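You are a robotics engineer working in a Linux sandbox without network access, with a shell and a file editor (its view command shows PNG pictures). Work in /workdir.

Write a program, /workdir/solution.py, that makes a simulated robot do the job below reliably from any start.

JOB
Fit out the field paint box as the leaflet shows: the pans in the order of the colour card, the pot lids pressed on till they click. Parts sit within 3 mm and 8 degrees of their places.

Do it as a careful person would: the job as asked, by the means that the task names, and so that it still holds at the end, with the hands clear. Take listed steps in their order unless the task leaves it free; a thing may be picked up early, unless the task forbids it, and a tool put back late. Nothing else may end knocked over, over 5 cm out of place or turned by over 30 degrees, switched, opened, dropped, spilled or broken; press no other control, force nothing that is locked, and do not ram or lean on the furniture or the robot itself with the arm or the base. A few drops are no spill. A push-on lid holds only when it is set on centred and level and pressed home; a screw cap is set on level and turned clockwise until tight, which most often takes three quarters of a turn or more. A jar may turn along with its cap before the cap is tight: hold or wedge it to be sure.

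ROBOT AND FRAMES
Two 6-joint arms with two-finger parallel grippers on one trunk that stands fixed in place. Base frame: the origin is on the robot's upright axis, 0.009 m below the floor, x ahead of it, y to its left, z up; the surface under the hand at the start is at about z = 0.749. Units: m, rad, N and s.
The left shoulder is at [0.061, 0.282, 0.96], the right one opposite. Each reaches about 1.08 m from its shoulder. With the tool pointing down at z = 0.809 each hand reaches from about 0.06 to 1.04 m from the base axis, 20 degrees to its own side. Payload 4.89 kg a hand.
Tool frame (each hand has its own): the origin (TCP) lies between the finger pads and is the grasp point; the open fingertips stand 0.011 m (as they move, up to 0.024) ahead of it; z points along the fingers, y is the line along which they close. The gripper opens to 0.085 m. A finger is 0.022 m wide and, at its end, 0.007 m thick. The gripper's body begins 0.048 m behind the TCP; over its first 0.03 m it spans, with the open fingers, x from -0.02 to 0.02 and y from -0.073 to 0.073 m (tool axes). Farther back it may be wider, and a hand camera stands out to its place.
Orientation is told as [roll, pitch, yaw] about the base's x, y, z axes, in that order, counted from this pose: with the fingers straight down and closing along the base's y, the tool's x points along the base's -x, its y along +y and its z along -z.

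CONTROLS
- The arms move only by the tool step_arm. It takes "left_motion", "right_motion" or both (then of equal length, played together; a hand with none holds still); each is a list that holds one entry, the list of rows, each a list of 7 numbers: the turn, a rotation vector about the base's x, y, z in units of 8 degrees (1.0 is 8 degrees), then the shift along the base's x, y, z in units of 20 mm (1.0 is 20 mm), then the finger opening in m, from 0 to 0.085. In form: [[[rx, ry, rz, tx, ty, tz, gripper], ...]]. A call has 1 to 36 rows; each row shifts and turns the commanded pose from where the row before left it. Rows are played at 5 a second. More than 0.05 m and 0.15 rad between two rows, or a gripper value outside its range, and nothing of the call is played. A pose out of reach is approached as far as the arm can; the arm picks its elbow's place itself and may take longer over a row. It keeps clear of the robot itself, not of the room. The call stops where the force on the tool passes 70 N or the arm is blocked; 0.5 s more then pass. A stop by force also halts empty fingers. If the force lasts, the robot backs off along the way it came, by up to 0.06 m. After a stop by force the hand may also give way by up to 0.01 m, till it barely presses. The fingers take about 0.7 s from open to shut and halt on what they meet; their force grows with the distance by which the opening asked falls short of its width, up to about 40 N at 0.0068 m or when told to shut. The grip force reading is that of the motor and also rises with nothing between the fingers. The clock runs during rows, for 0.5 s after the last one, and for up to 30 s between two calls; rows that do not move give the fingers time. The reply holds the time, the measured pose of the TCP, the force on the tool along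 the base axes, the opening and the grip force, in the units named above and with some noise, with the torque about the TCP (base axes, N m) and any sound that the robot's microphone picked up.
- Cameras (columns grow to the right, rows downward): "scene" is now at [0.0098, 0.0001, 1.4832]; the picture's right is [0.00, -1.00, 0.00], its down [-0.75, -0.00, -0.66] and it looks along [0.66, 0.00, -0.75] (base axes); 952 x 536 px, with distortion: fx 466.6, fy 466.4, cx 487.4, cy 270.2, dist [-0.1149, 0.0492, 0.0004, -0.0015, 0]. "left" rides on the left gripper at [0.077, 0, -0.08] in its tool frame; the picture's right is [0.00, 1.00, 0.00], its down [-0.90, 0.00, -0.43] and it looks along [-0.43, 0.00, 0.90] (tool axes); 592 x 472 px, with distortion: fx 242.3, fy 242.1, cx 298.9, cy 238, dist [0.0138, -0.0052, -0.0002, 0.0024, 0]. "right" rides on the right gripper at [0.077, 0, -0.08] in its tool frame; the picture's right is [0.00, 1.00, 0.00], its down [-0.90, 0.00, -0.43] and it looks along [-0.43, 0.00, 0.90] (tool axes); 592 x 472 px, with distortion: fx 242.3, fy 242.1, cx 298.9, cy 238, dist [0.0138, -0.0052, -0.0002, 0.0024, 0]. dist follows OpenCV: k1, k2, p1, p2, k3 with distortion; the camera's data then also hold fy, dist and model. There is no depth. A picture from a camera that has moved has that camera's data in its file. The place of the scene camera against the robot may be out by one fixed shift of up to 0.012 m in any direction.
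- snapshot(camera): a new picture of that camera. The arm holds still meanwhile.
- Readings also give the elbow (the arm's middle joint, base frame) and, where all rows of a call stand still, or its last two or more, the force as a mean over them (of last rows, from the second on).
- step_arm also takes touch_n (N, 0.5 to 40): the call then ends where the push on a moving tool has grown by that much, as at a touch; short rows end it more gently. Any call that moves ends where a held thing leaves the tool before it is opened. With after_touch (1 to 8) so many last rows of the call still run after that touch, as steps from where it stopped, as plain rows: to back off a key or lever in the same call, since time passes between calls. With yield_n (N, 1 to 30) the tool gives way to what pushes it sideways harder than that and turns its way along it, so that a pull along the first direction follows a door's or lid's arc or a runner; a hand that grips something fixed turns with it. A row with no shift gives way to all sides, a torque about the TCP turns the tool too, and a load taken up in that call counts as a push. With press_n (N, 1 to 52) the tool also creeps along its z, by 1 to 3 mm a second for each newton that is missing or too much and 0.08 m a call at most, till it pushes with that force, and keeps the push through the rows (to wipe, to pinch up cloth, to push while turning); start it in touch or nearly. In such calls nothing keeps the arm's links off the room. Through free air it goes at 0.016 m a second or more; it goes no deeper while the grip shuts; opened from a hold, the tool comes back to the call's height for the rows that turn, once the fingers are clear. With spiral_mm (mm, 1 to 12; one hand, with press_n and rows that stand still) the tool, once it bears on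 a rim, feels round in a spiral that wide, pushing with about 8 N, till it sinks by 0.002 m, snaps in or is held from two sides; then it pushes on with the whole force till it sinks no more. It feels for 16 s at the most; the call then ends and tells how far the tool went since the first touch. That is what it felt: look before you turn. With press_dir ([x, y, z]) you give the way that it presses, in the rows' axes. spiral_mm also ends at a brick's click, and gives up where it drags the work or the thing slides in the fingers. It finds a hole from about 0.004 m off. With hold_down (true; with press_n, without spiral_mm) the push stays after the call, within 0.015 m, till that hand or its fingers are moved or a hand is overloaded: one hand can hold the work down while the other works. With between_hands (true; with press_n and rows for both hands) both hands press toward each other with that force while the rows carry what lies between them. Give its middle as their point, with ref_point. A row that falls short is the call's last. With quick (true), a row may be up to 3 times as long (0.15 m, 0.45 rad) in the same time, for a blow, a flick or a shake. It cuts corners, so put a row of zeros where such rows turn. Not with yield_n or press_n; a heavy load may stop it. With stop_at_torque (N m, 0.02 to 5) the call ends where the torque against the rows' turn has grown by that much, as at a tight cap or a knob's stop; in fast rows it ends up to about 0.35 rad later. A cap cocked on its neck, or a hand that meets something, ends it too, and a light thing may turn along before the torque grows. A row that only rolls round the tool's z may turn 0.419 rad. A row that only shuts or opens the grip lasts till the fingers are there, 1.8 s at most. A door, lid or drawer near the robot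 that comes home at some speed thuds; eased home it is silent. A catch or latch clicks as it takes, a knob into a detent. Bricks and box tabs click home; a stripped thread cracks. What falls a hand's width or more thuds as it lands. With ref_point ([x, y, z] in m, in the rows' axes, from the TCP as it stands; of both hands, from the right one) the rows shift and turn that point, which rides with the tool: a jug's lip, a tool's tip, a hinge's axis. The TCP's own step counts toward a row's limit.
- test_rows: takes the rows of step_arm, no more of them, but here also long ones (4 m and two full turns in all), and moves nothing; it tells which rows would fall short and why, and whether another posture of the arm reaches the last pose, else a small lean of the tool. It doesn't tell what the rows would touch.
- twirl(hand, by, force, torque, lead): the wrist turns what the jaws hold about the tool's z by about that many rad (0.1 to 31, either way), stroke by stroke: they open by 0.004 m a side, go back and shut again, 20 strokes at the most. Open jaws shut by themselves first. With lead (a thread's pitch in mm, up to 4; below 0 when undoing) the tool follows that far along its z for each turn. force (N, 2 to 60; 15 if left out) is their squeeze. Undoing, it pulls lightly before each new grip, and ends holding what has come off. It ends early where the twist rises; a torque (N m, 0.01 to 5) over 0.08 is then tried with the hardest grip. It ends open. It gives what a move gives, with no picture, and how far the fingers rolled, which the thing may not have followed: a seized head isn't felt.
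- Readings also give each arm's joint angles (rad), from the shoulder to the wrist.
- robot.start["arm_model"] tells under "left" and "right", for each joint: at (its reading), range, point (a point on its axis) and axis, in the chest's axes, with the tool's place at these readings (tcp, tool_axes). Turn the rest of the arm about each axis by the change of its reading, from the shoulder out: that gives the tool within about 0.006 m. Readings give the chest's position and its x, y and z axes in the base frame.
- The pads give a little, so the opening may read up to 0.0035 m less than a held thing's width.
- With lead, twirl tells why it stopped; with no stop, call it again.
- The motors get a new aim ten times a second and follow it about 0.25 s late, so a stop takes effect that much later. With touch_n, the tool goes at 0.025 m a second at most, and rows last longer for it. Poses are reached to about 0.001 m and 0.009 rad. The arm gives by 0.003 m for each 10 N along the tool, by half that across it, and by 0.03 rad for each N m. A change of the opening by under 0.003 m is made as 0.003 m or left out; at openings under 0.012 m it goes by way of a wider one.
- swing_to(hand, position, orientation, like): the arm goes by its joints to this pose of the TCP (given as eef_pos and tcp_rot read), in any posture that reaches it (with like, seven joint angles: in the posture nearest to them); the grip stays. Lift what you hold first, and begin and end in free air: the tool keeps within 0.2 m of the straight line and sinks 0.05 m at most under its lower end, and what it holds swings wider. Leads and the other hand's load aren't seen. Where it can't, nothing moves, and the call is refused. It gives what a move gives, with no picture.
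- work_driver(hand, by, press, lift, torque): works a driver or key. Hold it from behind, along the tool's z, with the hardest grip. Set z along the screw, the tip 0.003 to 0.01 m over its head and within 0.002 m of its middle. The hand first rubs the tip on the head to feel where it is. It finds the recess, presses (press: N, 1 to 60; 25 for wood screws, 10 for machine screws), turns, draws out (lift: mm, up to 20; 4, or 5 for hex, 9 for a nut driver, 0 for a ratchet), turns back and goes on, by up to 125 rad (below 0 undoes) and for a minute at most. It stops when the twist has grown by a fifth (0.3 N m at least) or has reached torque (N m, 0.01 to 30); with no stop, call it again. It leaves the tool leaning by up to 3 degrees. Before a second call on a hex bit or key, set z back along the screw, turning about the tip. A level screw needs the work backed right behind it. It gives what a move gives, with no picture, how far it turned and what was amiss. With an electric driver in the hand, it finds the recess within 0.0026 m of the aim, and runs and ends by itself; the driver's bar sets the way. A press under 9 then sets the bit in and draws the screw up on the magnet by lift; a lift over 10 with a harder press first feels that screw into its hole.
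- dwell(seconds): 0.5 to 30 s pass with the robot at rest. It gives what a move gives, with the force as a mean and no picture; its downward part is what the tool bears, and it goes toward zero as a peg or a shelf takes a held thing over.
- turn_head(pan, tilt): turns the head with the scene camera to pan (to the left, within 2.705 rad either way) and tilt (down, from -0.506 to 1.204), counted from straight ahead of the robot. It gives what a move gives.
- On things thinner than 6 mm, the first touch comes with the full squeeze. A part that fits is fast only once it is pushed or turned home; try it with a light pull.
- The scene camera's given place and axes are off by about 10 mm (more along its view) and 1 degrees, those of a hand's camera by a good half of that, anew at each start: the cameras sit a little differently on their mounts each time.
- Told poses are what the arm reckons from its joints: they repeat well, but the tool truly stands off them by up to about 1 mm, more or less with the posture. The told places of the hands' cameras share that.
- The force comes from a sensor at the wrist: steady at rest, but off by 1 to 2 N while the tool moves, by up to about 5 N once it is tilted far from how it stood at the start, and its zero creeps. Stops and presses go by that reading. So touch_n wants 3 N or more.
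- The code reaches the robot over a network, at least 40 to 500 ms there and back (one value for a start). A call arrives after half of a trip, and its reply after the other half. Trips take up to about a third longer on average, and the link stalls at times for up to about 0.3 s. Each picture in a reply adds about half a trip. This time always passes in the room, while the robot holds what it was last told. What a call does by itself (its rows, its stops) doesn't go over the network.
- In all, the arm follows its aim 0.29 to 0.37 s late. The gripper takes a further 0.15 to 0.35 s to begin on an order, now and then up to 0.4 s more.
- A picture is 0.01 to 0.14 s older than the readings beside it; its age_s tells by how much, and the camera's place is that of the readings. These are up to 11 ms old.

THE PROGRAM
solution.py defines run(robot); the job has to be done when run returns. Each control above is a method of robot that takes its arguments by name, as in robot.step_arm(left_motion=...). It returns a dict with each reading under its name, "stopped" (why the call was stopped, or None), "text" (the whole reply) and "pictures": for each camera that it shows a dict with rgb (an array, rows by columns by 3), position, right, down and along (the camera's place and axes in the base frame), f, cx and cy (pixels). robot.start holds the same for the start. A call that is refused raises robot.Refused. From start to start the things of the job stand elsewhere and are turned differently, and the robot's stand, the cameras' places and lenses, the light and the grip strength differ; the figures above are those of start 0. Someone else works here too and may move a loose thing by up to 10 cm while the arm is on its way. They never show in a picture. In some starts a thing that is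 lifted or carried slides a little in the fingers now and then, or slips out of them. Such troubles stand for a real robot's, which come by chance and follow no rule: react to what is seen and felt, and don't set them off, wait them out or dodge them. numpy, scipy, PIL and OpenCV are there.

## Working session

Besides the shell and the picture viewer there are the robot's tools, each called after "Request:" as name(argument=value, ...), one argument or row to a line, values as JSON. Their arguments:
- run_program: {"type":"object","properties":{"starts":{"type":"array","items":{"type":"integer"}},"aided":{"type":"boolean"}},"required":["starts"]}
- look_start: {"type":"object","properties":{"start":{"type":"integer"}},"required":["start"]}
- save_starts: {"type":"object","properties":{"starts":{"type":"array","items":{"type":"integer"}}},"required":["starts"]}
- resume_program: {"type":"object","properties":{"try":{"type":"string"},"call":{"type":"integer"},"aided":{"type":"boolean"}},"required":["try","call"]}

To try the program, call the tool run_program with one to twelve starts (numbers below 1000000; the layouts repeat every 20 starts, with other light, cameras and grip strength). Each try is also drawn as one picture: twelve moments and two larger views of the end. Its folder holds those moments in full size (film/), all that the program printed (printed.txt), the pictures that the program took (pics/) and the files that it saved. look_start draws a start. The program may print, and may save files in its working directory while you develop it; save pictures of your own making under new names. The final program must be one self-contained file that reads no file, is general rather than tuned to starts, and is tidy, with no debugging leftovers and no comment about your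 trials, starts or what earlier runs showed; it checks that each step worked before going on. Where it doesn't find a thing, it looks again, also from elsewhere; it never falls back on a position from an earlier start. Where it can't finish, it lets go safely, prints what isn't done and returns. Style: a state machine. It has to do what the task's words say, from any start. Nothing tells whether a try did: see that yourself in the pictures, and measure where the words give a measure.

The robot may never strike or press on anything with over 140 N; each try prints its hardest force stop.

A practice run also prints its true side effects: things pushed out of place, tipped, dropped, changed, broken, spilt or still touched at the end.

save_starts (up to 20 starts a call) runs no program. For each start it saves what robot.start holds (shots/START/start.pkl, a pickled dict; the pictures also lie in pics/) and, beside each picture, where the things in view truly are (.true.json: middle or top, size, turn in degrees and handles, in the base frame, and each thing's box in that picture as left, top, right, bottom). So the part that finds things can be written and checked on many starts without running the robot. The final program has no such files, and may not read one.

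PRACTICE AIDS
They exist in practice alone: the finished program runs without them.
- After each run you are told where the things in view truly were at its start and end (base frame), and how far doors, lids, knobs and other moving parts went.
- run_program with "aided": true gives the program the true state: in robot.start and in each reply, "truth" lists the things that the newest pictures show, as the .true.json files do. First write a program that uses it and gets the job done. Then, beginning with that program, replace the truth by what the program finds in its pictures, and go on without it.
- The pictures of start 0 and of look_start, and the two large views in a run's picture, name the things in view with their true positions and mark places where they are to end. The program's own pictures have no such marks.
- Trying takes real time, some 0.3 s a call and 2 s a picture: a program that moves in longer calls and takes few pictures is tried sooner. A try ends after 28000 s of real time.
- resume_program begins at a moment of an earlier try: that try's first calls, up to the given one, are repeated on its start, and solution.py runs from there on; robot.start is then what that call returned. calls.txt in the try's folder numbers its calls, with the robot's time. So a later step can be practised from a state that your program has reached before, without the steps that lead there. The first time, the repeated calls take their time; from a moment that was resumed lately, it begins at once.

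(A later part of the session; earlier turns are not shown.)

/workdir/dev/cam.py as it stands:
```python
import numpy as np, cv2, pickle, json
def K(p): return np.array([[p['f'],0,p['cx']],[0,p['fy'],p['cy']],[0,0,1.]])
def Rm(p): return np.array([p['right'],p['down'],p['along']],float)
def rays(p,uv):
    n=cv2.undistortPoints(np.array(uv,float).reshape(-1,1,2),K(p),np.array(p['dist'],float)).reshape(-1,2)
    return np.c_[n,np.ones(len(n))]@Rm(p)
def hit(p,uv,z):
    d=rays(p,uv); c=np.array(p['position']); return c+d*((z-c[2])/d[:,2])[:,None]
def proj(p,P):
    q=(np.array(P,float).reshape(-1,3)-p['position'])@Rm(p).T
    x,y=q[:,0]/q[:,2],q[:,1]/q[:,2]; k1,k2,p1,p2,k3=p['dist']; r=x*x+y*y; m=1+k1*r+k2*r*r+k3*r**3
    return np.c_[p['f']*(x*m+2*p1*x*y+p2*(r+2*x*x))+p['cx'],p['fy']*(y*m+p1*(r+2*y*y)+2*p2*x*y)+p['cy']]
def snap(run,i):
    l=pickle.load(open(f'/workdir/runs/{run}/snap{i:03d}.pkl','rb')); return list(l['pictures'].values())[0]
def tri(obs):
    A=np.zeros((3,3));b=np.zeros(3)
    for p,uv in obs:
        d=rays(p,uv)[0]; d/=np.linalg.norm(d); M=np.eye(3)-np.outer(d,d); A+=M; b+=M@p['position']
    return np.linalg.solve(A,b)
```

```bash
cd /workdir && ls -la . src dev && cat src/a_head.py src/b_shapes.py src/c_parts.py
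```

```text
.:
total 64
drwxr-xr-x  9 agent agent  4096 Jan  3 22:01 .
drwxr-xr-x 22 root  root   4096 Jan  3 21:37 ..
drwxr-xr-x  2 agent agent  4096 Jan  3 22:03 dev
drwxr-xr-x  2 agent agent  4096 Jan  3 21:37 pics
drwxr-xr-x 21 agent agent  4096 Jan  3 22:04 runs
drwxr-xr-x 22 agent agent  4096 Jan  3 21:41 shots
-rw-r--r--  1 agent agent 25768 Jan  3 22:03 solution.py
drwxr-xr-x  2 agent agent  4096 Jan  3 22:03 src
drwxr-xr-x  3 agent agent  4096 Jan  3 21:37 start0
drwxr-xr-x  2 agent agent  4096 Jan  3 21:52 tmp

dev:
total 68
drwxr-xr-x 2 agent agent 4096 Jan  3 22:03 .
drwxr-xr-x 9 agent agent 4096 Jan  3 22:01 ..
-rw-r--r-- 1 agent agent 4764 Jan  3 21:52 ba.py
-rw-r--r-- 1 agent agent 1055 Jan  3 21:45 cam.py
-rw-r--r-- 1 agent agent 3069 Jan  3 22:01 dims.py
-rw-r--r-- 1 agent agent 1425 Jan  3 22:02 dims2.py
-rw-r--r-- 1 agent agent 1060 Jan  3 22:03 dims3.py
-rw-r--r-- 1 agent agent  612 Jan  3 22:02 hm.py
-rw-r--r-- 1 agent agent  927 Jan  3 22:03 log.py
-rw-r--r-- 1 agent agent  898 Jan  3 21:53 r2.py
-rw-r--r-- 1 agent agent  704 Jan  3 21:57 r3.py
-rw-r--r-- 1 agent agent 2030 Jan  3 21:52 rect.py
-rw-r--r-- 1 agent agent  669 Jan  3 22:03 t1.py
-rw-r--r-- 1 agent agent 1994 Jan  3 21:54 x1.py
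-rw-r--r-- 1 agent agent 1466 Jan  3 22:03 x2.py
-rw-r--r-- 1 agent agent 1795 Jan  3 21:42 xlib.py

src:
total 44
drwxr-xr-x 2 agent agent 4096 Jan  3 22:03 .
drwxr-xr-x 9 agent agent 4096 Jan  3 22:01 ..
-rw-r--r-- 1 agent agent 2172 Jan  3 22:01 a_head.py
-rw-r--r-- 1 agent agent 3129 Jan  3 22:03 b_shapes.py
-rw-r--r-- 1 agent agent  824 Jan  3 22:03 c_parts.py
-rw-r--r-- 1 agent agent 8549 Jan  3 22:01 d_view.py
-rw-r--r-- 1 agent agent 2554 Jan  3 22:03 e_find.py
-rw-r--r-- 1 agent agent 6147 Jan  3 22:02 f_arm.py
"""Fits out the field paint box as its leaflet shows."""

import itertools
from dataclasses import dataclass, field
from functools import cached_property

import cv2
import numpy as np
from scipy.optimize import least_squares, linear_sum_assignment
from scipy.spatial.transform import Rotation

MM = 0.001
DEG = np.pi / 180
X, Y, Z = np.eye(3)


# ---------------------------------------------------------------- poses (4 x 4 matrices)

def frame(rotation=np.eye(3), position=(0, 0, 0)):
    pose = np.eye(4)
    pose[:3, :3], pose[:3, 3] = rotation, position
    return pose


def shift(x=0.0, y=0.0, z=0.0):
    return frame(position=(x, y, z))


def turn(x=0.0, y=0.0, z=0.0):
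    return frame(Rotation.from_euler("xyz", [x, y, z]).as_matrix())


def twist(step):
    """The pose for a shift and a rotation vector, six numbers in all."""
    return frame(Rotation.from_rotvec(step[3:]).as_matrix(), step[:3])


def untwist(pose):
    return np.r_[pose[:3, 3], Rotation.from_matrix(pose[:3, :3]).as_rotvec()]


def inverse(pose):
    return frame(pose[:3, :3].T, -pose[:3, :3].T @ pose[:3, 3])


def carry(pose, points):
    return np.asarray(points) @ pose[:3, :3].T + pose[:3, 3]


def unit(vectors):
    return vectors / np.maximum(np.linalg.norm(vectors, axis=-1, keepdims=True), 1e-12)


def distance(a, b):
    return float(np.linalg.norm(a[:3, 3] - b[:3, 3]))


def angle(a, b):
    return float(np.arccos(np.clip((np.trace(a[:3, :3].T @ b[:3, :3]) - 1) / 2, -1, 1)))


def tilt(pose):
    return float(np.arccos(np.clip(pose[2, 2], -1, 1)))


def heading(pose):
    """The yaw of a pose, taken from its y axis."""
    return float(np.arctan2(-pose[0, 1], pose[1, 1]))


def squared(pose, direction):
    """The pose, turned about its origin till its nearest axis lies along direction."""
    along = direction @ pose[:3, :3]
    k = np.argmax(abs(along))
    cross = np.cross(pose[:3, k] * np.sign(along[k]), direction)
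    swing = Rotation.from_rotvec(unit(cross) * np.arcsin(np.linalg.norm(cross)))
    return frame(swing.as_matrix() @ pose[:3, :3], pose[:3, 3])


def corners(low, high):
    return np.array(list(itertools.product(*zip(low, high))), float)


# ---------------------------------------------------------------- edge models
# An edge model is a table with one row for each sample point of an edge. The columns:
POINT, TANGENT, FACE_A, FACE_B = (slice(i, i + 3) for i in (0, 3, 6, 9))
LENGTH = 12    # of the piece of edge that the point stands for
CONTRAST = 13  # 1: darker inside the outline than outside, -1: lighter, 0: not known
ROUNDED = 14   # 1: on a round surface, so seen only as a silhouette


def line(start, end, face_a, face_b, contrast=0, rounded=0, spacing=3.0):
    """Samples of a straight edge between two faces. Lengths are given in mm."""
    start, end = np.array(start, float), np.array(end, float)
    length = np.linalg.norm(end - start)
    count = max(1, round(length / spacing) - 1)
    return np.array([np.r_[(start + share * (end - start)) * MM, unit(end - start), face_a, face_b,
                           length / count * MM, contrast, rounded]
                     for share in np.arange(1, count + 1) / (count + 1)])


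def rectangle(centre, size_x, size_y, contrast=0, spacing=3.0):
    """An outline drawn on a face that looks up."""
    points = centre + np.array([[1, 1, 0], [-1, 1, 0], [-1, -1, 0], [1, -1, 0]]) * [size_x, size_y, 0] / 2
    return np.vstack([line(points[i - 1], points[i], Z, Z, contrast, spacing=spacing) for i in range(4)])


def block(size, centre=(0, 0, 0), spacing=3.0):
    half, edges = np.array(size) / 2, []
    for (along, u, v), a, b in itertools.product(((X, Y, Z), (Y, Z, X), (Z, X, Y)), (1, -1), (1, -1)):
        middle = centre + (a * u + b * v) * half
        edges.append(line(middle - along * half, middle + along * half, a * u, b * v, spacing=spacing))
    return np.vstack(edges)


def spoke(bearing):
    return np.array([np.cos(bearing), np.sin(bearing), 0])


def circle(diameter, z, face=Z, contrast=0):
    """A cylinder's rim, or with a contrast the mouth of a hole."""
    count = round(diameter)
    return np.array([np.r_[(out * diameter / 2 + z * Z) * MM, np.cross(Z, out), face, face if contrast else out,
                           np.pi * diameter / count * MM, contrast, 0]
                     for out in map(spoke, np.arange(count) * 2 * np.pi / count)])


def barrel(diameter, low, high, facets=24):
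    """The silhouette of a cylinder's side."""
    half = np.pi / facets
    return np.vstack([line(spoke(b) * diameter / 2 + low * Z, spoke(b) * diameter / 2 + high * Z,
                           spoke(b - half), spoke(b + half), rounded=1)
                      for b in np.arange(facets) * 2 * half])


def laid_along_y(edges):
    edges = edges.copy()
    for columns in (POINT, TANGENT, FACE_A, FACE_B):
        edges[:, columns] = np.roll(edges[:, columns], -1, axis=1)
    return edges


def facing(edges, eye):
    """Which samples are seen from eye, a point (or several) in the model's frame."""
    sight = unit(eye[..., None, :] - edges[:, POINT])
    a, b = (sight * edges[:, FACE_A]).sum(-1), (sight * edges[:, FACE_B]).sum(-1)
    front, back = np.maximum(a, b), np.minimum(a, b)
    return (front > 0) & ((back <= 0) | (back > 0.12) & (edges[:, ROUNDED] == 0))


# ---------------------------------------------------------------- the box and its parts
# The box's frame lies in the middle of the tray's floor, with x toward the open lid.

PATCHES = np.array([(167.3 + 27.32 * row, 1.0 + 37.22 * (2.5 - column), -1.6)
                    for row in (1, -1) for column in range(6)])
CARD_EDGES = np.vstack([rectangle(patch, 35.3, 32.7, contrast=1, spacing=8) for patch in PATCHES])
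FLOOR_EDGES = np.vstack([line(-inward * half - along * reach, -inward * half + along * reach, inward, inward, spacing=8)
                         for axis, half, along, reach in ((X, 77.3, Y, 120), (Y, 128.3, X, 70))
                         for inward in (axis, -axis)])
BOX_EDGES = np.vstack([CARD_EDGES, FLOOR_EDGES])
BOX_LOW, BOX_HIGH = np.array([-84, -135, -6.3]) * MM, np.array([253, 135, 10]) * MM
```

```bash
cd /workdir && cat src/d_view.py src/e_find.py
```

```text
# ---------------------------------------------------------------- pictures

class View:
    """A picture with the pose and the lens of its camera."""
    DIRECTIONS = 12

    def __init__(self, picture, correction=np.eye(4)):
        self.rgb = np.asarray(picture["rgb"], np.float32)
        axes = np.array([picture["right"], picture["down"], picture["along"]], float).T
        self.told = frame(Rotation.from_matrix(axes).as_matrix(), picture["position"])
        self.pose = self.told @ correction
        self.focal = np.array([picture["f"], picture.get("fy", picture["f"])])
        self.middle = np.array([picture["cx"], picture["cy"]])
        self.lens = np.array(picture.get("dist", np.zeros(5)), float)
        self.clear = np.zeros(self.rgb.shape[:2], np.uint8)
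        self.clear[4:-4, 4:-4] = 1

    @property
    def eye(self):
        return self.pose[:3, 3]

    def project(self, points):
        local = (np.asarray(points) - self.eye) @ self.pose[:3, :3]
        flat = local[..., :2] / np.maximum(local[..., 2:], 1e-3)
        x, y = flat[..., 0], flat[..., 1]
        k1, k2, p1, p2, k3 = self.lens
        r = np.minimum(x * x + y * y, 3.0)
        radial = 1 + r * (k1 + r * (k2 + r * k3)) + 2 * (p1 * y.clip(-2, 2) + p2 * x.clip(-2, 2))
        return np.stack([x * radial + p2 * r, y * radial + p1 * r], -1) * self.focal + self.middle

    def cast(self, pixels, height):
        """The points at this height that the pixels show."""
        matrix = np.array([[self.focal[0], 0, self.middle[0]], [0, self.focal[1], self.middle[1]], [0, 0, 1]])
        flat = cv2.undistortPoints(np.array(pixels, float).reshape(-1, 1, 2), matrix, self.lens)[:, 0]
        rays = np.c_[flat, np.ones(len(flat))] @ self.pose[:3, :3].T
        return self.eye + rays * (height - self.eye[2]) / rays[:, 2:]

    def paint(self, image, points, value, margin=2):
        """Fills in where the convex body with these corners shows."""
        hull = cv2.convexHull(self.project(points).clip(-9999, 9999).round().astype(np.int32))
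        cv2.fillConvexPoly(image, hull, value)
        cv2.polylines(image, [hull], True, value, 2 * margin + 1)

    def behind(self, bodies):
        """This view without what these convex bodies hide."""
        view = object.__new__(View)
        view.__dict__.update(self.__dict__, clear=self.clear.copy())
        for body in bodies:
            view.paint(view.clear, body, 0)
        return view

    def shows(self, pixels):
        limit = np.array(self.clear.shape[::-1]) - 1
        index = np.clip(pixels.round(), 0, limit).astype(int)
        return self.clear[index[..., 1], index[..., 0]] > 0

    def sample(self, pixels, image=None):
        pixels = pixels.astype(np.float32)
        return cv2.remap(self.rgb if image is None else image, pixels[..., 0], pixels[..., 1],
                         cv2.INTER_CUBIC, borderMode=cv2.BORDER_REPLICATE)

    def colour(self, points):
        """The median colour at these points, or None if they are hidden."""
        pixels = self.project(points)
        seen = self.shows(pixels)
        return np.median(self.sample(pixels[None, seen])[0], axis=0) if seen.mean() > 0.5 else None

    @cached_property
    def smooth(self):
        return cv2.GaussianBlur(self.rgb, (0, 0), 0.6)

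    @cached_property
    def slopes(self):
        """The gradient of the colour channel that changes most, in levels per pixel."""
        dx, dy = (cv2.Sobel(self.smooth, -1, *order, scale=1 / 8) for order in ((1, 0), (0, 1)))
        channel = np.argmax(dx * dx + dy * dy, axis=2)[..., None]
        return [np.take_along_axis(d, channel, 2)[..., 0] for d in (dx, dy)]

    @cached_property
    def grain(self):
        return max(0.6, float(np.percentile(np.hypot(*self.slopes), 40)))

    @cached_property
    def nearness(self):
        """For each direction, a map that is 100 on edges across it and falls to 0 beside them."""
        dx, dy = self.slopes
        edges = cv2.Canny((dx * 16).astype(np.int16), (dy * 16).astype(np.int16),
                          32 * self.grain, 52 * self.grain, L2gradient=True) > 0
        bearing = np.arctan2(dy, dx)
        maps = []
        for k in range(self.DIRECTIONS):
            alike = edges & (abs(np.cos(bearing - k * np.pi / self.DIRECTIONS)) > np.cos(20 * DEG))
            gap = cv2.distanceTransform((~alike).astype(np.uint8), cv2.DIST_L2, 3)
            maps.append((100 - 30 * np.minimum(gap, 10 / 3)).astype(np.uint8))
        return np.array(maps)

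    def trace(self, points, tangents):
        """Where edge samples show: pixels, normals in the picture, and pixels per metre of edge."""
        pixels = self.project(points)
        along = (self.project(points + tangents * 1e-4) - pixels) / 1e-4
        return pixels, unit(along)[..., ::-1] * [-1, 1], np.linalg.norm(along, axis=-1)

    def edge_offsets(self, pixels, normals, contrast, reach):
        """How far along each normal the picture has an edge; NaN where it has none."""
        steps = np.arange(-np.ceil(reach) - 1, np.ceil(reach) + 1.1, 0.5)
        across = pixels[:, None] + normals[:, None] * steps[:, None]
        aside = (normals[:, ::-1] * [1, -1])[:, None]
        strips = [self.sample(across + k * aside, self.smooth) for k in (-1.5, -0.5, 0.5, 1.5)]
        profile = sum(strips) / 4
        slope = profile[:, 2:] - profile[:, :-2]
        slant = (strips[2] + strips[3] - strips[0] - strips[1])[:, 2:-2] / 4
        strength = np.linalg.norm(slope, axis=2)
        before, here, after = strength[:, :-2], strength[:, 1:-1], strength[:, 2:]
        peak = (here >= before) & (here > after) & (here > 2.5 * self.grain)
        peak &= (here > 1.7 * np.linalg.norm(slant, axis=2)) & (slope[:, 1:-1].sum(2) * contrast[:, None] >= 0)
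        place = steps[2:-2] + 0.25 * (before - after) / np.minimum(before - 2 * here + after, -1e-6)
        merit = np.where(peak, np.sqrt(here) * np.exp(-0.7 * (steps[2:-2] / reach) ** 2), 0)
        best = np.arange(len(pixels)), merit.argmax(1)
        return np.where(merit[best] > 0, place[best], np.nan)


@dataclass
class Match:
    """The samples of a model that a view shows, and the edges found near them."""
    points: np.ndarray
    pixels: np.ndarray
    normals: np.ndarray
    lengths: np.ndarray
    offsets: np.ndarray

    def misses(self, view, pose):
        """How far, in pixels, the model at this pose lies from the edges that were found."""
        moved = view.project(carry(pose, self.points)) - self.pixels
        return ((moved * self.normals).sum(1) - self.offsets)[np.isfinite(self.offsets)]


def match(edges, pose, view, reach):
    edges = edges[facing(edges, carry(inverse(pose), view.eye))]
    pixels, normals, scale = view.trace(carry(pose, edges[:, POINT]), edges[:, TANGENT] @ pose[:3, :3].T)
    seen = view.shows(pixels)
    edges, pixels, normals = edges[seen], pixels[seen], normals[seen]
    offsets = view.edge_offsets(pixels, normals, edges[:, CONTRAST], reach) if seen.any() else np.zeros(0)
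    return Match(edges[:, POINT], pixels, normals, scale[seen] * edges[:, LENGTH], offsets)


def fit(edges, guess, views, slack, reaches=(4, 2.5, 1.5, 1.5)):
    """Moves a model onto the edges in the views. slack is the guess's doubt along and about its axes."""
    step = np.zeros(6)
    for reach in reaches:
        pose = guess @ twist(step)
        matches = [(view, match(edges, pose, view, reach)) for view in views]
        trials = [pose] + [guess @ twist(step + nudge) for nudge in np.eye(6) * 1e-5]
        miss, *nudged = [np.concatenate([m.misses(view, trial) for view, m in matches]) for trial in trials]
        jacobian = (np.array(nudged) - miss).T / 1e-5
        prior, change = np.diag(1 / np.square(slack)), np.zeros(6)
        for scale in (reach, reach / 2, reach / 3):
            weight = 1 / (1 + ((miss + jacobian @ change) / scale) ** 2)
            change = -np.linalg.solve(jacobian.T * weight @ jacobian + prior,
                                      jacobian.T * weight @ miss + prior @ step)
        step = step + change
    return guess @ twist(step)


def agreement(edges, pose, views):
    """The share of a model's edges that the views bear out, and those edges' length in pixels."""
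    matches = [match(edges, pose, view, 1.5) for view in views]
    lengths = np.concatenate([m.lengths for m in matches])
    offsets = np.nan_to_num(np.concatenate([m.offsets for m in matches]), nan=9.0)
    total = lengths.sum()
    return float(lengths @ np.clip(1.8 - abs(offsets), 0, 1) / max(total, 1)), float(total)


# ---------------------------------------------------------------- finding the box

def grid(low, high, step):
    """Points (rows along x, columns along y) in the plane z = 0."""
    x, y = np.meshgrid(np.arange(low[0], high[0], step), np.arange(low[1], high[1], step), indexing="ij")
    return np.stack([x, y, 0 * x], -1)


def inside(points, centre, half):
    return (abs(points[..., :2] - np.asarray(centre)[:2]) < half).all(-1)


def spot_box(view, near, span, heights, yaws):
    """Finds the open box by its white tray and its card, within span of the pose near; or gives None."""
    step = 4
    plan = grid((-108, -160), (280, 160), step)
    drawing = np.where(inside(plan, (84, 0), (168, 135)), 0.0, 0.3).astype(np.float32)
    drawing[inside(plan, (0, 0), (77, 128)) | inside(plan, (169, 0), (77, 128))] = 1
    for patch in PATCHES:
        drawing[inside(plan, patch, (18, 16))] = 0.25
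    area = grid(plan[0, 0] - span / MM, plan[-1, -1] + span / MM, step) * MM
    whiteness = cv2.GaussianBlur(view.rgb.min(2), (0, 0), 1)
    best, pose = 0.55, None
    for height, yaw in itertools.product(heights, yaws):
        plane = near @ shift(z=height) @ turn(z=yaw)
        seen = view.sample(view.project(carry(plane, area)), whiteness)
        _, likeness, _, (column, row) = cv2.minMaxLoc(cv2.matchTemplate(seen, drawing, cv2.TM_CCOEFF_NORMED))
        if likeness > best:
            best, pose = likeness, plane @ shift(*area[row, column] - plan[0, 0] * MM)
    if pose is None:
        return None
    pose = fit(BOX_EDGES, pose, [view], [0.02, 0.02, 0.02, 0.01, 0.01, 0.1], (4, 4, 2.5, 1.5))
    return pose if agreement(BOX_EDGES, pose, [view])[0] > 0.6 else None


def calibrate(views, boxes):
    """Finds how a hand camera truly sits from views of the box, each with the box's pose as it shows there.

    Returns the camera's correction, the box's pose, and the typical miss in pixels."""
    matches = [match(BOX_EDGES, box, view, 1.5) for view, box in zip(views, boxes)]
    guess = squared(boxes[0], Z)

    def unpack(values):
        return twist(values[:6] * 1e-3), guess @ shift(*values[6:9] * MM) @ turn(z=values[9] * 1e-3)

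    def misses(values):
        correction, box = unpack(values)
        for view in views:
            view.pose = view.told @ correction
        return np.concatenate([m.misses(view, box) for view, m in zip(views, matches)] + [values[:6] / 10])

    values = least_squares(misses, np.zeros(10), loss="soft_l1", f_scale=0.4).x
    return *unpack(values), float(np.median(abs(misses(values))))
```

```bash
cd /workdir && cat src/f_arm.py dev/x2.py dev/log.py
```

```text
# ---------------------------------------------------------------- arms

DOWN = frame(np.diag([-1.0, 1.0, -1.0]))
NARROW = 0.013
WIDE = 0.085


class Setback(Exception):
    """A step did not work out."""


def pointing(yaw, pitch=0.0):
    """The tool pointing down. A positive pitch lifts the camera's side of the hand."""
    return turn(y=pitch, z=yaw) @ DOWN


def fingertip(opening):
    """How far the fingertips stand ahead of the TCP."""
    return float(np.interp(opening, [0, 0.019, 0.030, 0.045, 0.060, 0.085],
                           [0.0242, 0.0242, 0.0237, 0.0221, 0.0194, 0.011]))


def hand_bodies(opening):
    """The hand as blocks of eight corners in the tool frame, the two pads first."""
    tip, gap = fingertip(opening) / MM, opening / 2 / MM

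    def wedge(front, back):
        return np.vstack([corners((-x, y0), (x, y1)) @ np.eye(2, 3) + z * Z for x, y0, y1, z in (front, back)])

    finger = [wedge((11, gap, gap + 7, tip), (11, gap, gap + 8, tip - 38)),
              wedge((7, gap + 7, gap + 11, tip - 3), (8, gap + 7, gap + 17, tip - 38)),
              wedge((13, gap + 3, gap + 19, tip - 38), (20, gap - 2, gap + 31, tip - 54)),
              wedge((20, gap - 2, gap + 31, tip - 54), (20, 5, gap * 0.3 + 61, -62))]
    bodies = [body * [1, side, 1] for body in finger for side in (1, -1)]
    bodies += [wedge((20, -30, 30, -48), (38, -40, 40, -78))]
    return [body * MM for body in bodies]


WRIST_BODIES = [corners(low, high) * MM for low, high in [
    ((65, -15, -110), (100, 15, -73)), ((-65, -20, -135), (38, 20, -80)), ((-45, -45, -300), (45, 45, -110))]]


class Link:
    """The line to the robot, with its latest readings."""

    def __init__(self, robot):
        self.robot, self.reading = robot, robot.start

    def call(self, control, **arguments):
        try:
            reply = getattr(self.robot, control)(**arguments)
        except self.robot.Refused as refusal:
            raise Setback(f"{control} was refused: {refusal}") from refusal
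        if "t" in reply:
            self.reading = {**self.reading, **reply}
        return reply

    def picture(self, camera):
        return self.call("snapshot", camera=camera)["pictures"][camera]


class Arm:
    """One arm with its gripper and camera."""

    def __init__(self, link, name):
        self.link, self.name = link, name
        self.side = 1 if name == "left" else -1
        self.aim = self.pose
        self.opening = min(self.width, WIDE)
        self.told_mount = inverse(self.pose) @ View(link.reading["pictures"][name]).told
        self.correction = np.eye(4)

    def read(self, what):
        return self.link.reading[f"{self.name}_{what}"]

    @property
    def pose(self):
        return shift(*self.read("eef_pos")) @ turn(*self.read("tcp_rot")) @ DOWN

    @property
    def width(self):
        return self.read("gripper_width")

    def look(self):
        view = View(self.link.picture(self.name), self.correction)
        for body in hand_bodies(self.width):
            view.paint(view.clear, carry(self.pose, body), 0, margin=3)
        return view

    def viewpoint(self, point, yaw, pitch, range_, off_axis=0.0):
        """The tool pose from which the point shows at this range, off_axis above the picture's middle."""
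        camera = pointing(yaw, pitch) @ self.told_mount @ self.correction @ turn(x=off_axis)
        return shift(*(point - carry(camera, range_ * Z))) @ pointing(yaw, pitch)

    def rows(self, path, pace, spin):
        """Rows along straight lines through the poses. The wrist turns through the front, never the back."""
        rows, last = [], self.aim
        for goal in path:
            start = last
            yaw, swing = heading(start), heading(goal) - heading(start)
            lean = turn(z=-yaw) @ frame(start[:3, :3])
            bend = untwist(inverse(lean) @ turn(z=-heading(goal)) @ frame(goal[:3, :3]))
            count = int(max(distance(start, goal) / pace, (abs(swing) + np.linalg.norm(bend)) / spin)) + 1
            for share in np.arange(1, count + 1) / count:
                pose = turn(z=yaw + share * swing) @ lean @ twist(share * bend)
                pose[:3, 3] = start[:3, 3] + share * (goal[:3, 3] - start[:3, 3])
                rotation = Rotation.from_matrix(pose[:3, :3] @ last[:3, :3].T).as_rotvec()
                rows.append(np.r_[rotation / (8 * DEG), (pose[:3, 3] - last[:3, 3]) / 0.02, self.opening].tolist())
                last = pose
        return rows

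    def reaches(self, *path):
        try:
            reply = self.link.call("test_rows", **{f"{self.name}_motion": [self.rows(path, 1.0, 0.8)]})
        except Setback:
            return False
        return "fall short" not in reply["text"]

    def play(self, rows, **options):
        for first in range(0, len(rows), 36):
            reply = self.link.call("step_arm", **{f"{self.name}_motion": [rows[first:first + 36]]}, **options)
            if reply["stopped"]:
                break
        return reply

    def move(self, *path, pace=0.045, touch=None):
        """Goes through the poses. With touch (N) it halts at a contact, and tells whether it did."""
        reply = self.play(self.rows(path, pace, 0.14), **({"touch_n": touch} if touch else {}))
        if reply["stopped"] or distance(path[-1], self.pose) > 1.5 * MM or angle(path[-1], self.pose) > DEG:
            self.aim = self.pose
        else:
            # The arm settles a little off its aim, and the aim drifts: split the difference.
            self.aim = path[-1] @ twist(untwist(inverse(path[-1]) @ self.pose) / 2)
        if reply["stopped"] and not touch:
            raise Setback(f"the {self.name} arm {reply['stopped']}")
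        return bool(reply["stopped"])

    def grip(self, opening):
        self.opening = float(np.clip(opening, 0, WIDE))
        self.play([[0.0] * 6 + [self.opening]] * 3)

    def press(self, force, rows=10, **options):
        """Pushes along the fingers, and returns what the robot has to tell of it."""
        reply = self.play([[0.0] * 6 + [self.opening]] * rows, press_n=force, **options)
        self.aim = self.pose
        return reply["text"]


def run(robot):
    link=Link(robot); arms=[Arm(link,'left'),Arm(link,'right')]
    for a in arms:
        a.opening=NARROW; a.move(shift(0.5,a.side*0.33,1.08)@DOWN)
    box=spot_box(View(link.picture('scene')),shift(0.55,0,0.755),0.3,[0],np.arange(-30,31,2)*DEG)
    box=squared(box,Z)
    for a in arms:
        views=[];boxes=[]
        for yaw,pitch,rng,x in [(0,0,.27,.07),(50,-12,.18,.1),(90,20,.19,.07),(-90,20,.19,.07),(-50,-12,.18,.1)]:
            p=a.viewpoint(carry(box,[x,0,0]),heading(box)+yaw*DEG,pitch*DEG,rng,8*DEG)
            if not a.reaches(p): print('no reach',yaw); continue
            a.move(p); v=a.look()
            b=spot_box(v,box,0.06 if not views else 0.03,np.arange(-.04,.041,.01) if not views else [-.005,0,.005],np.arange(-4,5,2)*DEG)
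            if b is None: print('no box',yaw); continue
            if not views: box=squared(b,Z)
            views.append(v); boxes.append(b)
        a.correction,box,miss=calibrate(views,boxes)
        print(a.name,round(miss,2),box[:3,3].round(4))
        _pickle.dump((a.correction,box),open(a.name+'.pkl','wb'))
        for x,y in [(-90,170),(50,170),(190,170),(190,350),(50,350),(-90,350)]:
            for pitch in (10,0,25,35):
                p=a.viewpoint(carry(box,[x*MM,a.side*y*MM,0]),heading(box),pitch*DEG,0.22,15*DEG)
                if a.reaches(p): a.move(p); a.look(); break
            if pitch!=10: print(x,y,pitch)
        a.move(shift(0.5,box[1,3]+a.side*0.36,1.08)@DOWN)

import pickle as _pickle, time as _time
class _Log:
    def __init__(self, robot):
        self._r=robot; self.Refused=robot.Refused; self.start=robot.start
        self._f=open('log.pkl','wb'); self._n=0; self._put('start',{},robot.start)
    def _put(self,name,kw,rep):
        if isinstance(rep,dict) and rep.get('pictures'):
            rep=dict(rep,pictures={c:dict(p,rgb=None) for c,p in rep['pictures'].items()})
        _pickle.dump((name,kw,rep),self._f); self._f.flush()
    def __getattr__(self,name):
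        def call(**kw):
            self._n+=1
            try: rep=getattr(self._r,name)(**kw)
            except self.Refused as e:
                self._put(name,kw,str(e)); raise
            self._put(name,kw,rep); return rep
        return call
_run=run
def run(robot):
    t=_time.time(); c=_time.process_time()
    _run(_Log(robot)); print('real',round(_time.time()-t),'cpu',round(_time.process_time()-c))
```

View /workdir/start0/pics/000_scene.png

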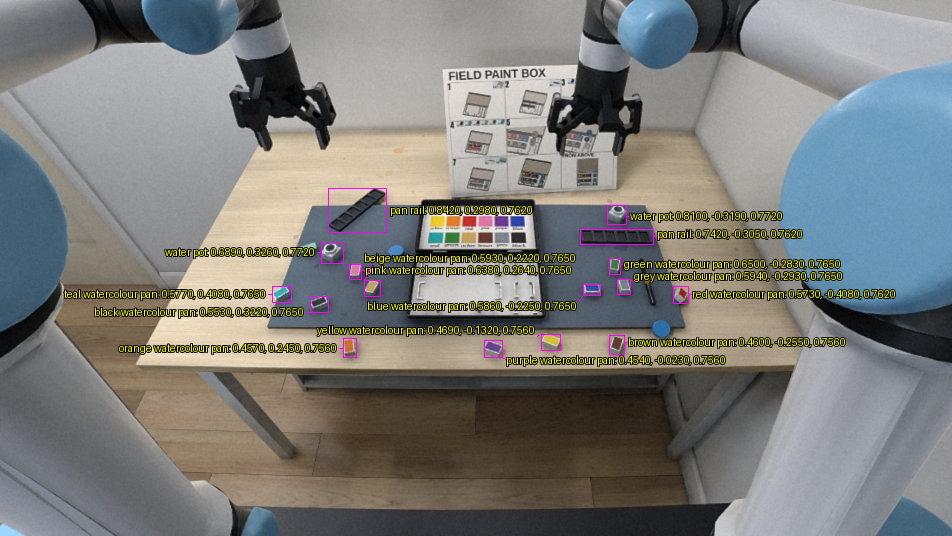

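```bash
cd /workdir && ls runs runs/009_start11 runs/009_start11/pics && cat runs/009_start11/printed.txt && cat shots/11/pics/000_scene.true.json | head -c 2500; cat dev/dims.py dev/dims2.py dev/dims3.py
```

```text
runs:
002_start1
003_start0
004_start0
005_start0
006_start0
007_start1
008_start0
009_start11
009_start12
009_start13
009_start17
009_start18
009_start19
009_start3
009_start4
009_start5
009_start7
009_start8
009_start9

runs/009_start11:
calls.txt
film
film.png
left.pkl
log.pkl
pics
printed.txt
right.pkl
solution.py

runs/009_start11/pics:
000_left.json
000_left.png
000_right.json
000_right.png
000_scene.json
000_scene.png
003_scene.json
003_scene.png
006_left.json
006_left.png
010_left.json
010_left.png
013_left.json
013_left.png
017_left.json
017_left.png
020_left.json
020_left.png
024_left.json
024_left.png
027_left.json
027_left.png
030_left.json
030_left.png
034_left.json
034_left.png
037_left.json
037_left.png
040_left.json
040_left.png
045_right.json
045_right.png
049_right.json
049_right.png
052_right.json
052_right.png
056_right.json
056_right.png
059_right.json
059_right.png
063_right.json
063_right.png
066_right.json
066_right.png
069_right.json
069_right.png
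073_right.json
073_right.png
076_right.json
076_right.png
079_right.json
079_right.png
left 0.15 [0.5434 0.0642 0.7644]
right 0.14 [0.544  0.0641 0.7643]
real 44 cpu 1
{"time_s": 0.0, "things": [{"name": "pan rail", "centre": [0.679, 0.334, 0.762], "size": [0.16, 0.037, 0.008], "yaw": -84.0, "tilt": 0, "foot_top_z": [0.758, 0.766], "box": [330, 218, 397, 234]}, {"name": "pan rail", "centre": [0.769, -0.204, 0.762], "size": [0.16, 0.037, 0.008], "yaw": 121.0, "tilt": 0, "foot_top_z": [0.758, 0.766], "box": [553, 192, 612, 224]}, {"name": "yellow watercolour pan", "centre": [0.604, -0.338, 0.765], "size": [0.019, 0.03, 0.014], "yaw": 15.0, "tilt": 0, "foot_top_z": [0.758, 0.772], "box": [641, 254, 657, 265]}, {"name": "orange watercolour pan", "centre": [0.395, 0.431, 0.758], "size": [0.019, 0.03, 0.014], "yaw": 6.0, "tilt": 90, "foot_top_z": [0.749, 0.768], "box": [277, 320, 295, 334]}, {"name": "red watercolour pan", "centre": [0.416, -0.158, 0.756], "size": [0.019, 0.03, 0.014], "yaw": 117.0, "tilt": 0, "foot_top_z": [0.749, 0.763], "box": [568, 323, 584, 340]}, {"name": "pink watercolour pan", "centre": [0.397, 0.18, 0.756], "size": [0.019, 0.03, 0.014], "yaw": -98.0, "tilt": 0, "foot_top_z": [0.749, 0.763], "box": [400, 324, 414, 341]}, {"name": "purple watercolour pan", "centre": [0.469, 0.487, 0.758], "size": [0.019, 0.03, 0.014], "yaw": -77.0, "tilt": 90, "foot_top_z": [0.749, 0.768], "box": [268, 287, 279, 304]}, {"name": "blue watercolour pan", "centre": [0.415, -0.21, 0.756], "size": [0.019, 0.03, 0.014], "yaw": -77.0, "tilt": 0, "foot_top_z": [0.749, 0.763], "box": [594, 324, 610, 341]}, {"name": "teal watercolour pan", "centre": [0.478, 0.378, 0.765], "size": [0.019, 0.03, 0.014], "yaw": 80.0, "tilt": 0, "foot_top_z": [0.758, 0.772], "box": [314, 284, 330, 300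]}, {"name": "green watercolour pan", "centre": [0.576, -0.235, 0.765], "size": [0.019, 0.03, 0.014], "yaw": -89.0, "tilt": 0, "foot_top_z": [0.758, 0.772], "box": [600, 261, 612, 275]}, {"name": "beige watercolour pan", "centre": [0.429, 0.37, 0.765], "size": [0.019, 0.03, 0.014], "yaw": 167.0, "tilt": 0, "foot_top_z": [0.758, 0.772], "box": [309, 305, 327, 319]}, {"name": "brown watercolour pan", "centre": [0.407, -0.099, 0.756], "size": [0.019, 0.03, 0.014], "yaw": 110.0, "tilt": 0, "foot_top_z": [0.749, 0.763], "box": [540, 325, 555, 343]}, {"name": "grey watercolour pan", "centre": [0.51, -0.24, 0.765], "size": [0.019, 0.03, 0.014], "yaw": -78.0, "tilt": 0, "foot_top_z": [0.758, 0.772], "box": [605, 284, 619, 299]}, {"name": "black watercolour pan", "centre": [0.569, 0.425, 0.765], "size": [0.019, 0.03, 0.014], "yaw": 117.0, "tilt": 0, "foot_top_z": import sys; sys.path.insert(0,'/workdir/dev')
from cam import snap; import pickle
for f in 'a_head b_shapes d_view'.split(): exec(open(f'/workdir/src/{f}.py').read())
np.set_printoptions(suppress=True,linewidth=160,precision=2)
x=pickle.load(open('/workdir/tmp/ba0.pkl','rb'))
def RV(run,i,h=0):
    v=View(snap(run,i),twist(x[10+6*h:16+6*h])); v.clear[265:]=0; return v
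def dimfit(name,make,d,pose,views,fixed=()):
    d=np.array(d,float)
    for reach in (10,6,4,2.5,1.5,1.5,1.5):
        e=make(d)
        if reach>5: pose=fit(e,pose,views,[.01,.01,.002,.02,.02,.3],(reach,reach,reach)); continue
        dE=[(make(d+k*1e-3)[:,POINT]-e[:,POINT])/1e-3 for k in np.eye(len(d))]
        ms=[match(e,pose,v,reach) for v in views]
        idx=[[np.argmin(abs(e[:,POINT]-p).sum(1)) for p in m.points] for m in ms]
        def f(y):
            P=e[:,POINT]+np.tensordot(y[6:6+len(d)],dE,1); r=[]
            off=y[6+len(d):].reshape(-1,3)
            for v,m,i,o in zip(views,ms,idx,off):
                m.points=P[i]; r.append(m.misses(v,shift(*o*MM)@pose@twist(y[:6]*1e-3)))
            return np.concatenate(r+[y[:6+len(d)]*0.01,off.ravel()*3])
        r=least_squares(f,np.zeros(6+len(d)+3*len(views)),loss='soft_l1',f_scale=0.4,diff_step=None)
        pose=pose@twist(r.x[:6]*1e-3); d=d+r.x[6:6+len(d)]
    print(name,d,pose[:3,3]*1000,Rotation.from_matrix(pose[:3,:3]).as_euler('xyz',degrees=True),[round(agreement(make(d),pose,[v])[0],2) for v in views],[round(v.grain,2) for v in views[:1]])
    return pose
if __name__=='__main__':
    G=lambda j:[RV('008_start0',4*j+i,int(j==5)) for i in range(4)]
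    dimfit('rail',lambda d:np.vstack([block(d[:3])]+[rectangle([(i-2.5)*d[3],0,d[2]/2],d[4],d[5],1) for i in range(6)]),[160,37,8,26,20.2,31.2],shift(.742,-.305,.762)@turn(z=89*DEG),G(0)+[RV('005_start0',6)])
    dimfit('pot',lambda d:np.vstack([block([d[0],d[0],d[1]],(0,0,d[1]/2-14)),circle(d[2],d[4]),circle(d[3],d[4],contrast=1)]),[32,20,26,20,14],shift(.81,-.319,.772)@turn(z=55*DEG),G(1)+[RV('005_start0',7)])
    v=RV('005_start0',8); ends=v.cast([(591-(163+(1367-1040)/2),471-(155+10/2)),(591-(163+(1387-1040)/2),471-(155+322/2))],.7635); print(ends)
    dimfit('brush',lambda d:laid_along_x(np.vstack([barrel(d[0],-58,-10,12),barrel(d[1],10,58,12),barrel(d[5],-7,7,12),circle(9,d[2]),circle(9,-d[3],-Z),circle(11,d[4]/2),circle(11,-d[4]/2,-Z)])),[11,11,60,60,16,11],shift(*ends.mean(0))@turn(z=np.arctan2(*(ends[0]-ends[1])[1::-1])),G(2)+[v]+G(3))
    dimfit('pan',lambda d:np.vstack([block(d[:3]),rectangle([0,0,d[2]/2+d[5]],d[3],d[4],1)]),[30,19,14,27.6,16.6,0],shift(.594,-.293,.765)@turn(z=1*DEG),G(3)+[v])
    p=G(4)[1].cast([G(4)[1].project(np.array((0.687,0.2,0.765)))-[11,-21]],.769)[0]
    dimfit('lid',lambda d:np.vstack([circle(d[0],d[1]/2),circle(d[2],-d[1]/2,-Z),barrel(d[3],-5,5)]),[31,11,31,31],shift(*p-[0,0,.0055]),G(4))
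    v=RV('005_start0',23,1); p=v.cast([(591-(163+(1308-1040)/2),471-(155+(538-380)/2))],.770)[0]
    dimfit('eraser',lambda d:block(d),[40,20,12],shift(*p-[0,0,.006])@turn(z=-66*DEG),G(5)+[v,RV('005_start0',24,1)])
from dims import *
G=lambda j:[RV('008_start0',4*j+i,int(j==5)) for i in range(4)]
def tap(size,t,c=(0,0,0)):
    e=block(size); s=(size[2]/2-e[:,2]/MM)/size[2]
    e[:,0]*=1-s*t/size[0]; e[:,1]*=1-s*t/size[1]; e[:,:3]+=np.array(c)*MM; return e
def draw(e,pose,views,k=7,w=36,h=28,g=1):
    out=[]
    for v in views:
        u=v.project(pose[:3,3]).round(); im=cv2.resize(cv2.getRectSubPix(((v.rgb/255)**g*255).astype(np.uint8),(2*w+1,2*h+1),tuple(u)),None,fx=k,fy=k,interpolation=cv2.INTER_CUBIC)
        for p in match(e,pose,v,1.5).pixels: cv2.circle(im,tuple(((p-u+[w+.5,h+.5])*k).astype(int).tolist()),1,(255,0,0),-1)
        out.append(im[::-1,::-1,::-1])
    return np.hstack(out)
v=RV('005_start0',8)
p=dimfit('pan',lambda d:np.vstack([tap(d[:3],d[5]),rectangle([0,0,d[2]/2],d[3],d[4],1)]),[30,19,14,27.6,16.6,1],shift(.594,-.293,.765)@turn(z=1*DEG),G(3)+[v])
a=draw(block([30,19,14]),shift(.5945,-.29256,.7653)@turn(z=.7*DEG),G(3)[:2]+G(3)[3:],g=.7)
dimfit('pot',lambda d:np.vstack([tap([d[0],d[0],d[1]],d[5],(0,0,d[1]/2-14)),circle(d[2],d[4]),circle(d[3],d[4],contrast=1)]),[32,20,27,20.4,14,1],shift(.81,-.319,.772)@turn(z=55*DEG),G(1)+[RV('005_start0',7)])
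p=dimfit('eraser',lambda d:tap(d[:3],d[3]),[38,19.4,12.5,0],shift(.7037,.3837,.7657)@turn(z=-65*DEG),G(5)+[RV('005_start0',23,1),RV('005_start0',24,1)])
b=draw(block([38,20,13]),p,G(5)[:2]+G(5)[3:],g=.7)
cv2.imwrite('/workdir/tmp/a.png',np.vstack([a,b]))
from dims import *
exec(open('/workdir/src/f_arm.py').read())
def RV2(run,i,h=0):
    l=pickle.load(open(f'/workdir/runs/{run}/snap{i:03d}.pkl','rb')); r=l['read']; n=['right','left'][h]
    v=View(l['pictures'][n],twist(x[10+6*h:16+6*h])); T=shift(*r[n+'_eef_pos'])@turn(*r[n+'_tcp_rot'])@DOWN
    for b in hand_bodies(r[n+'_gripper_width']): v.paint(v.clear,carry(T,b),0,3)
    return v
V=[RV2('006_start0',i) for i in [0]+list(range(8,17))]+[RV2('005_start0',i) for i in range(11,23)]+[RV2('004_start0',i) for i in range(10,15)]
def make(d):
    a,b=d[0]/2,d[1]/2
    e=[line((s*a,-110,0),(s*a,110,0),-s*X,-s*X,spacing=10) for s in (1,-1)]+[line((-60,s*b,0),(60,s*b,0),-s*Y,-s*Y,spacing=10) for s in (1,-1)]
    c=np.vstack([rectangle([(j-.5)*d[5],(i-2.5)*d[6],0],35.3,32.7,1,7) for i in range(6) for j in range(2)])
    c[:,:3]=carry(shift(*d[2:5]*MM)@turn(z=d[7]*1e-3),c[:,:3])
    return np.vstack(e+[c])
C=twist(np.r_[x[:3],0,0,x[5]])
p=dimfit('box',make,[151,252,167.4,1,-2,54.64,37.22,0],C@shift(-.1674,-.001,.002),V)
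print((inverse(C)@p)[:3,3]*1000)
```

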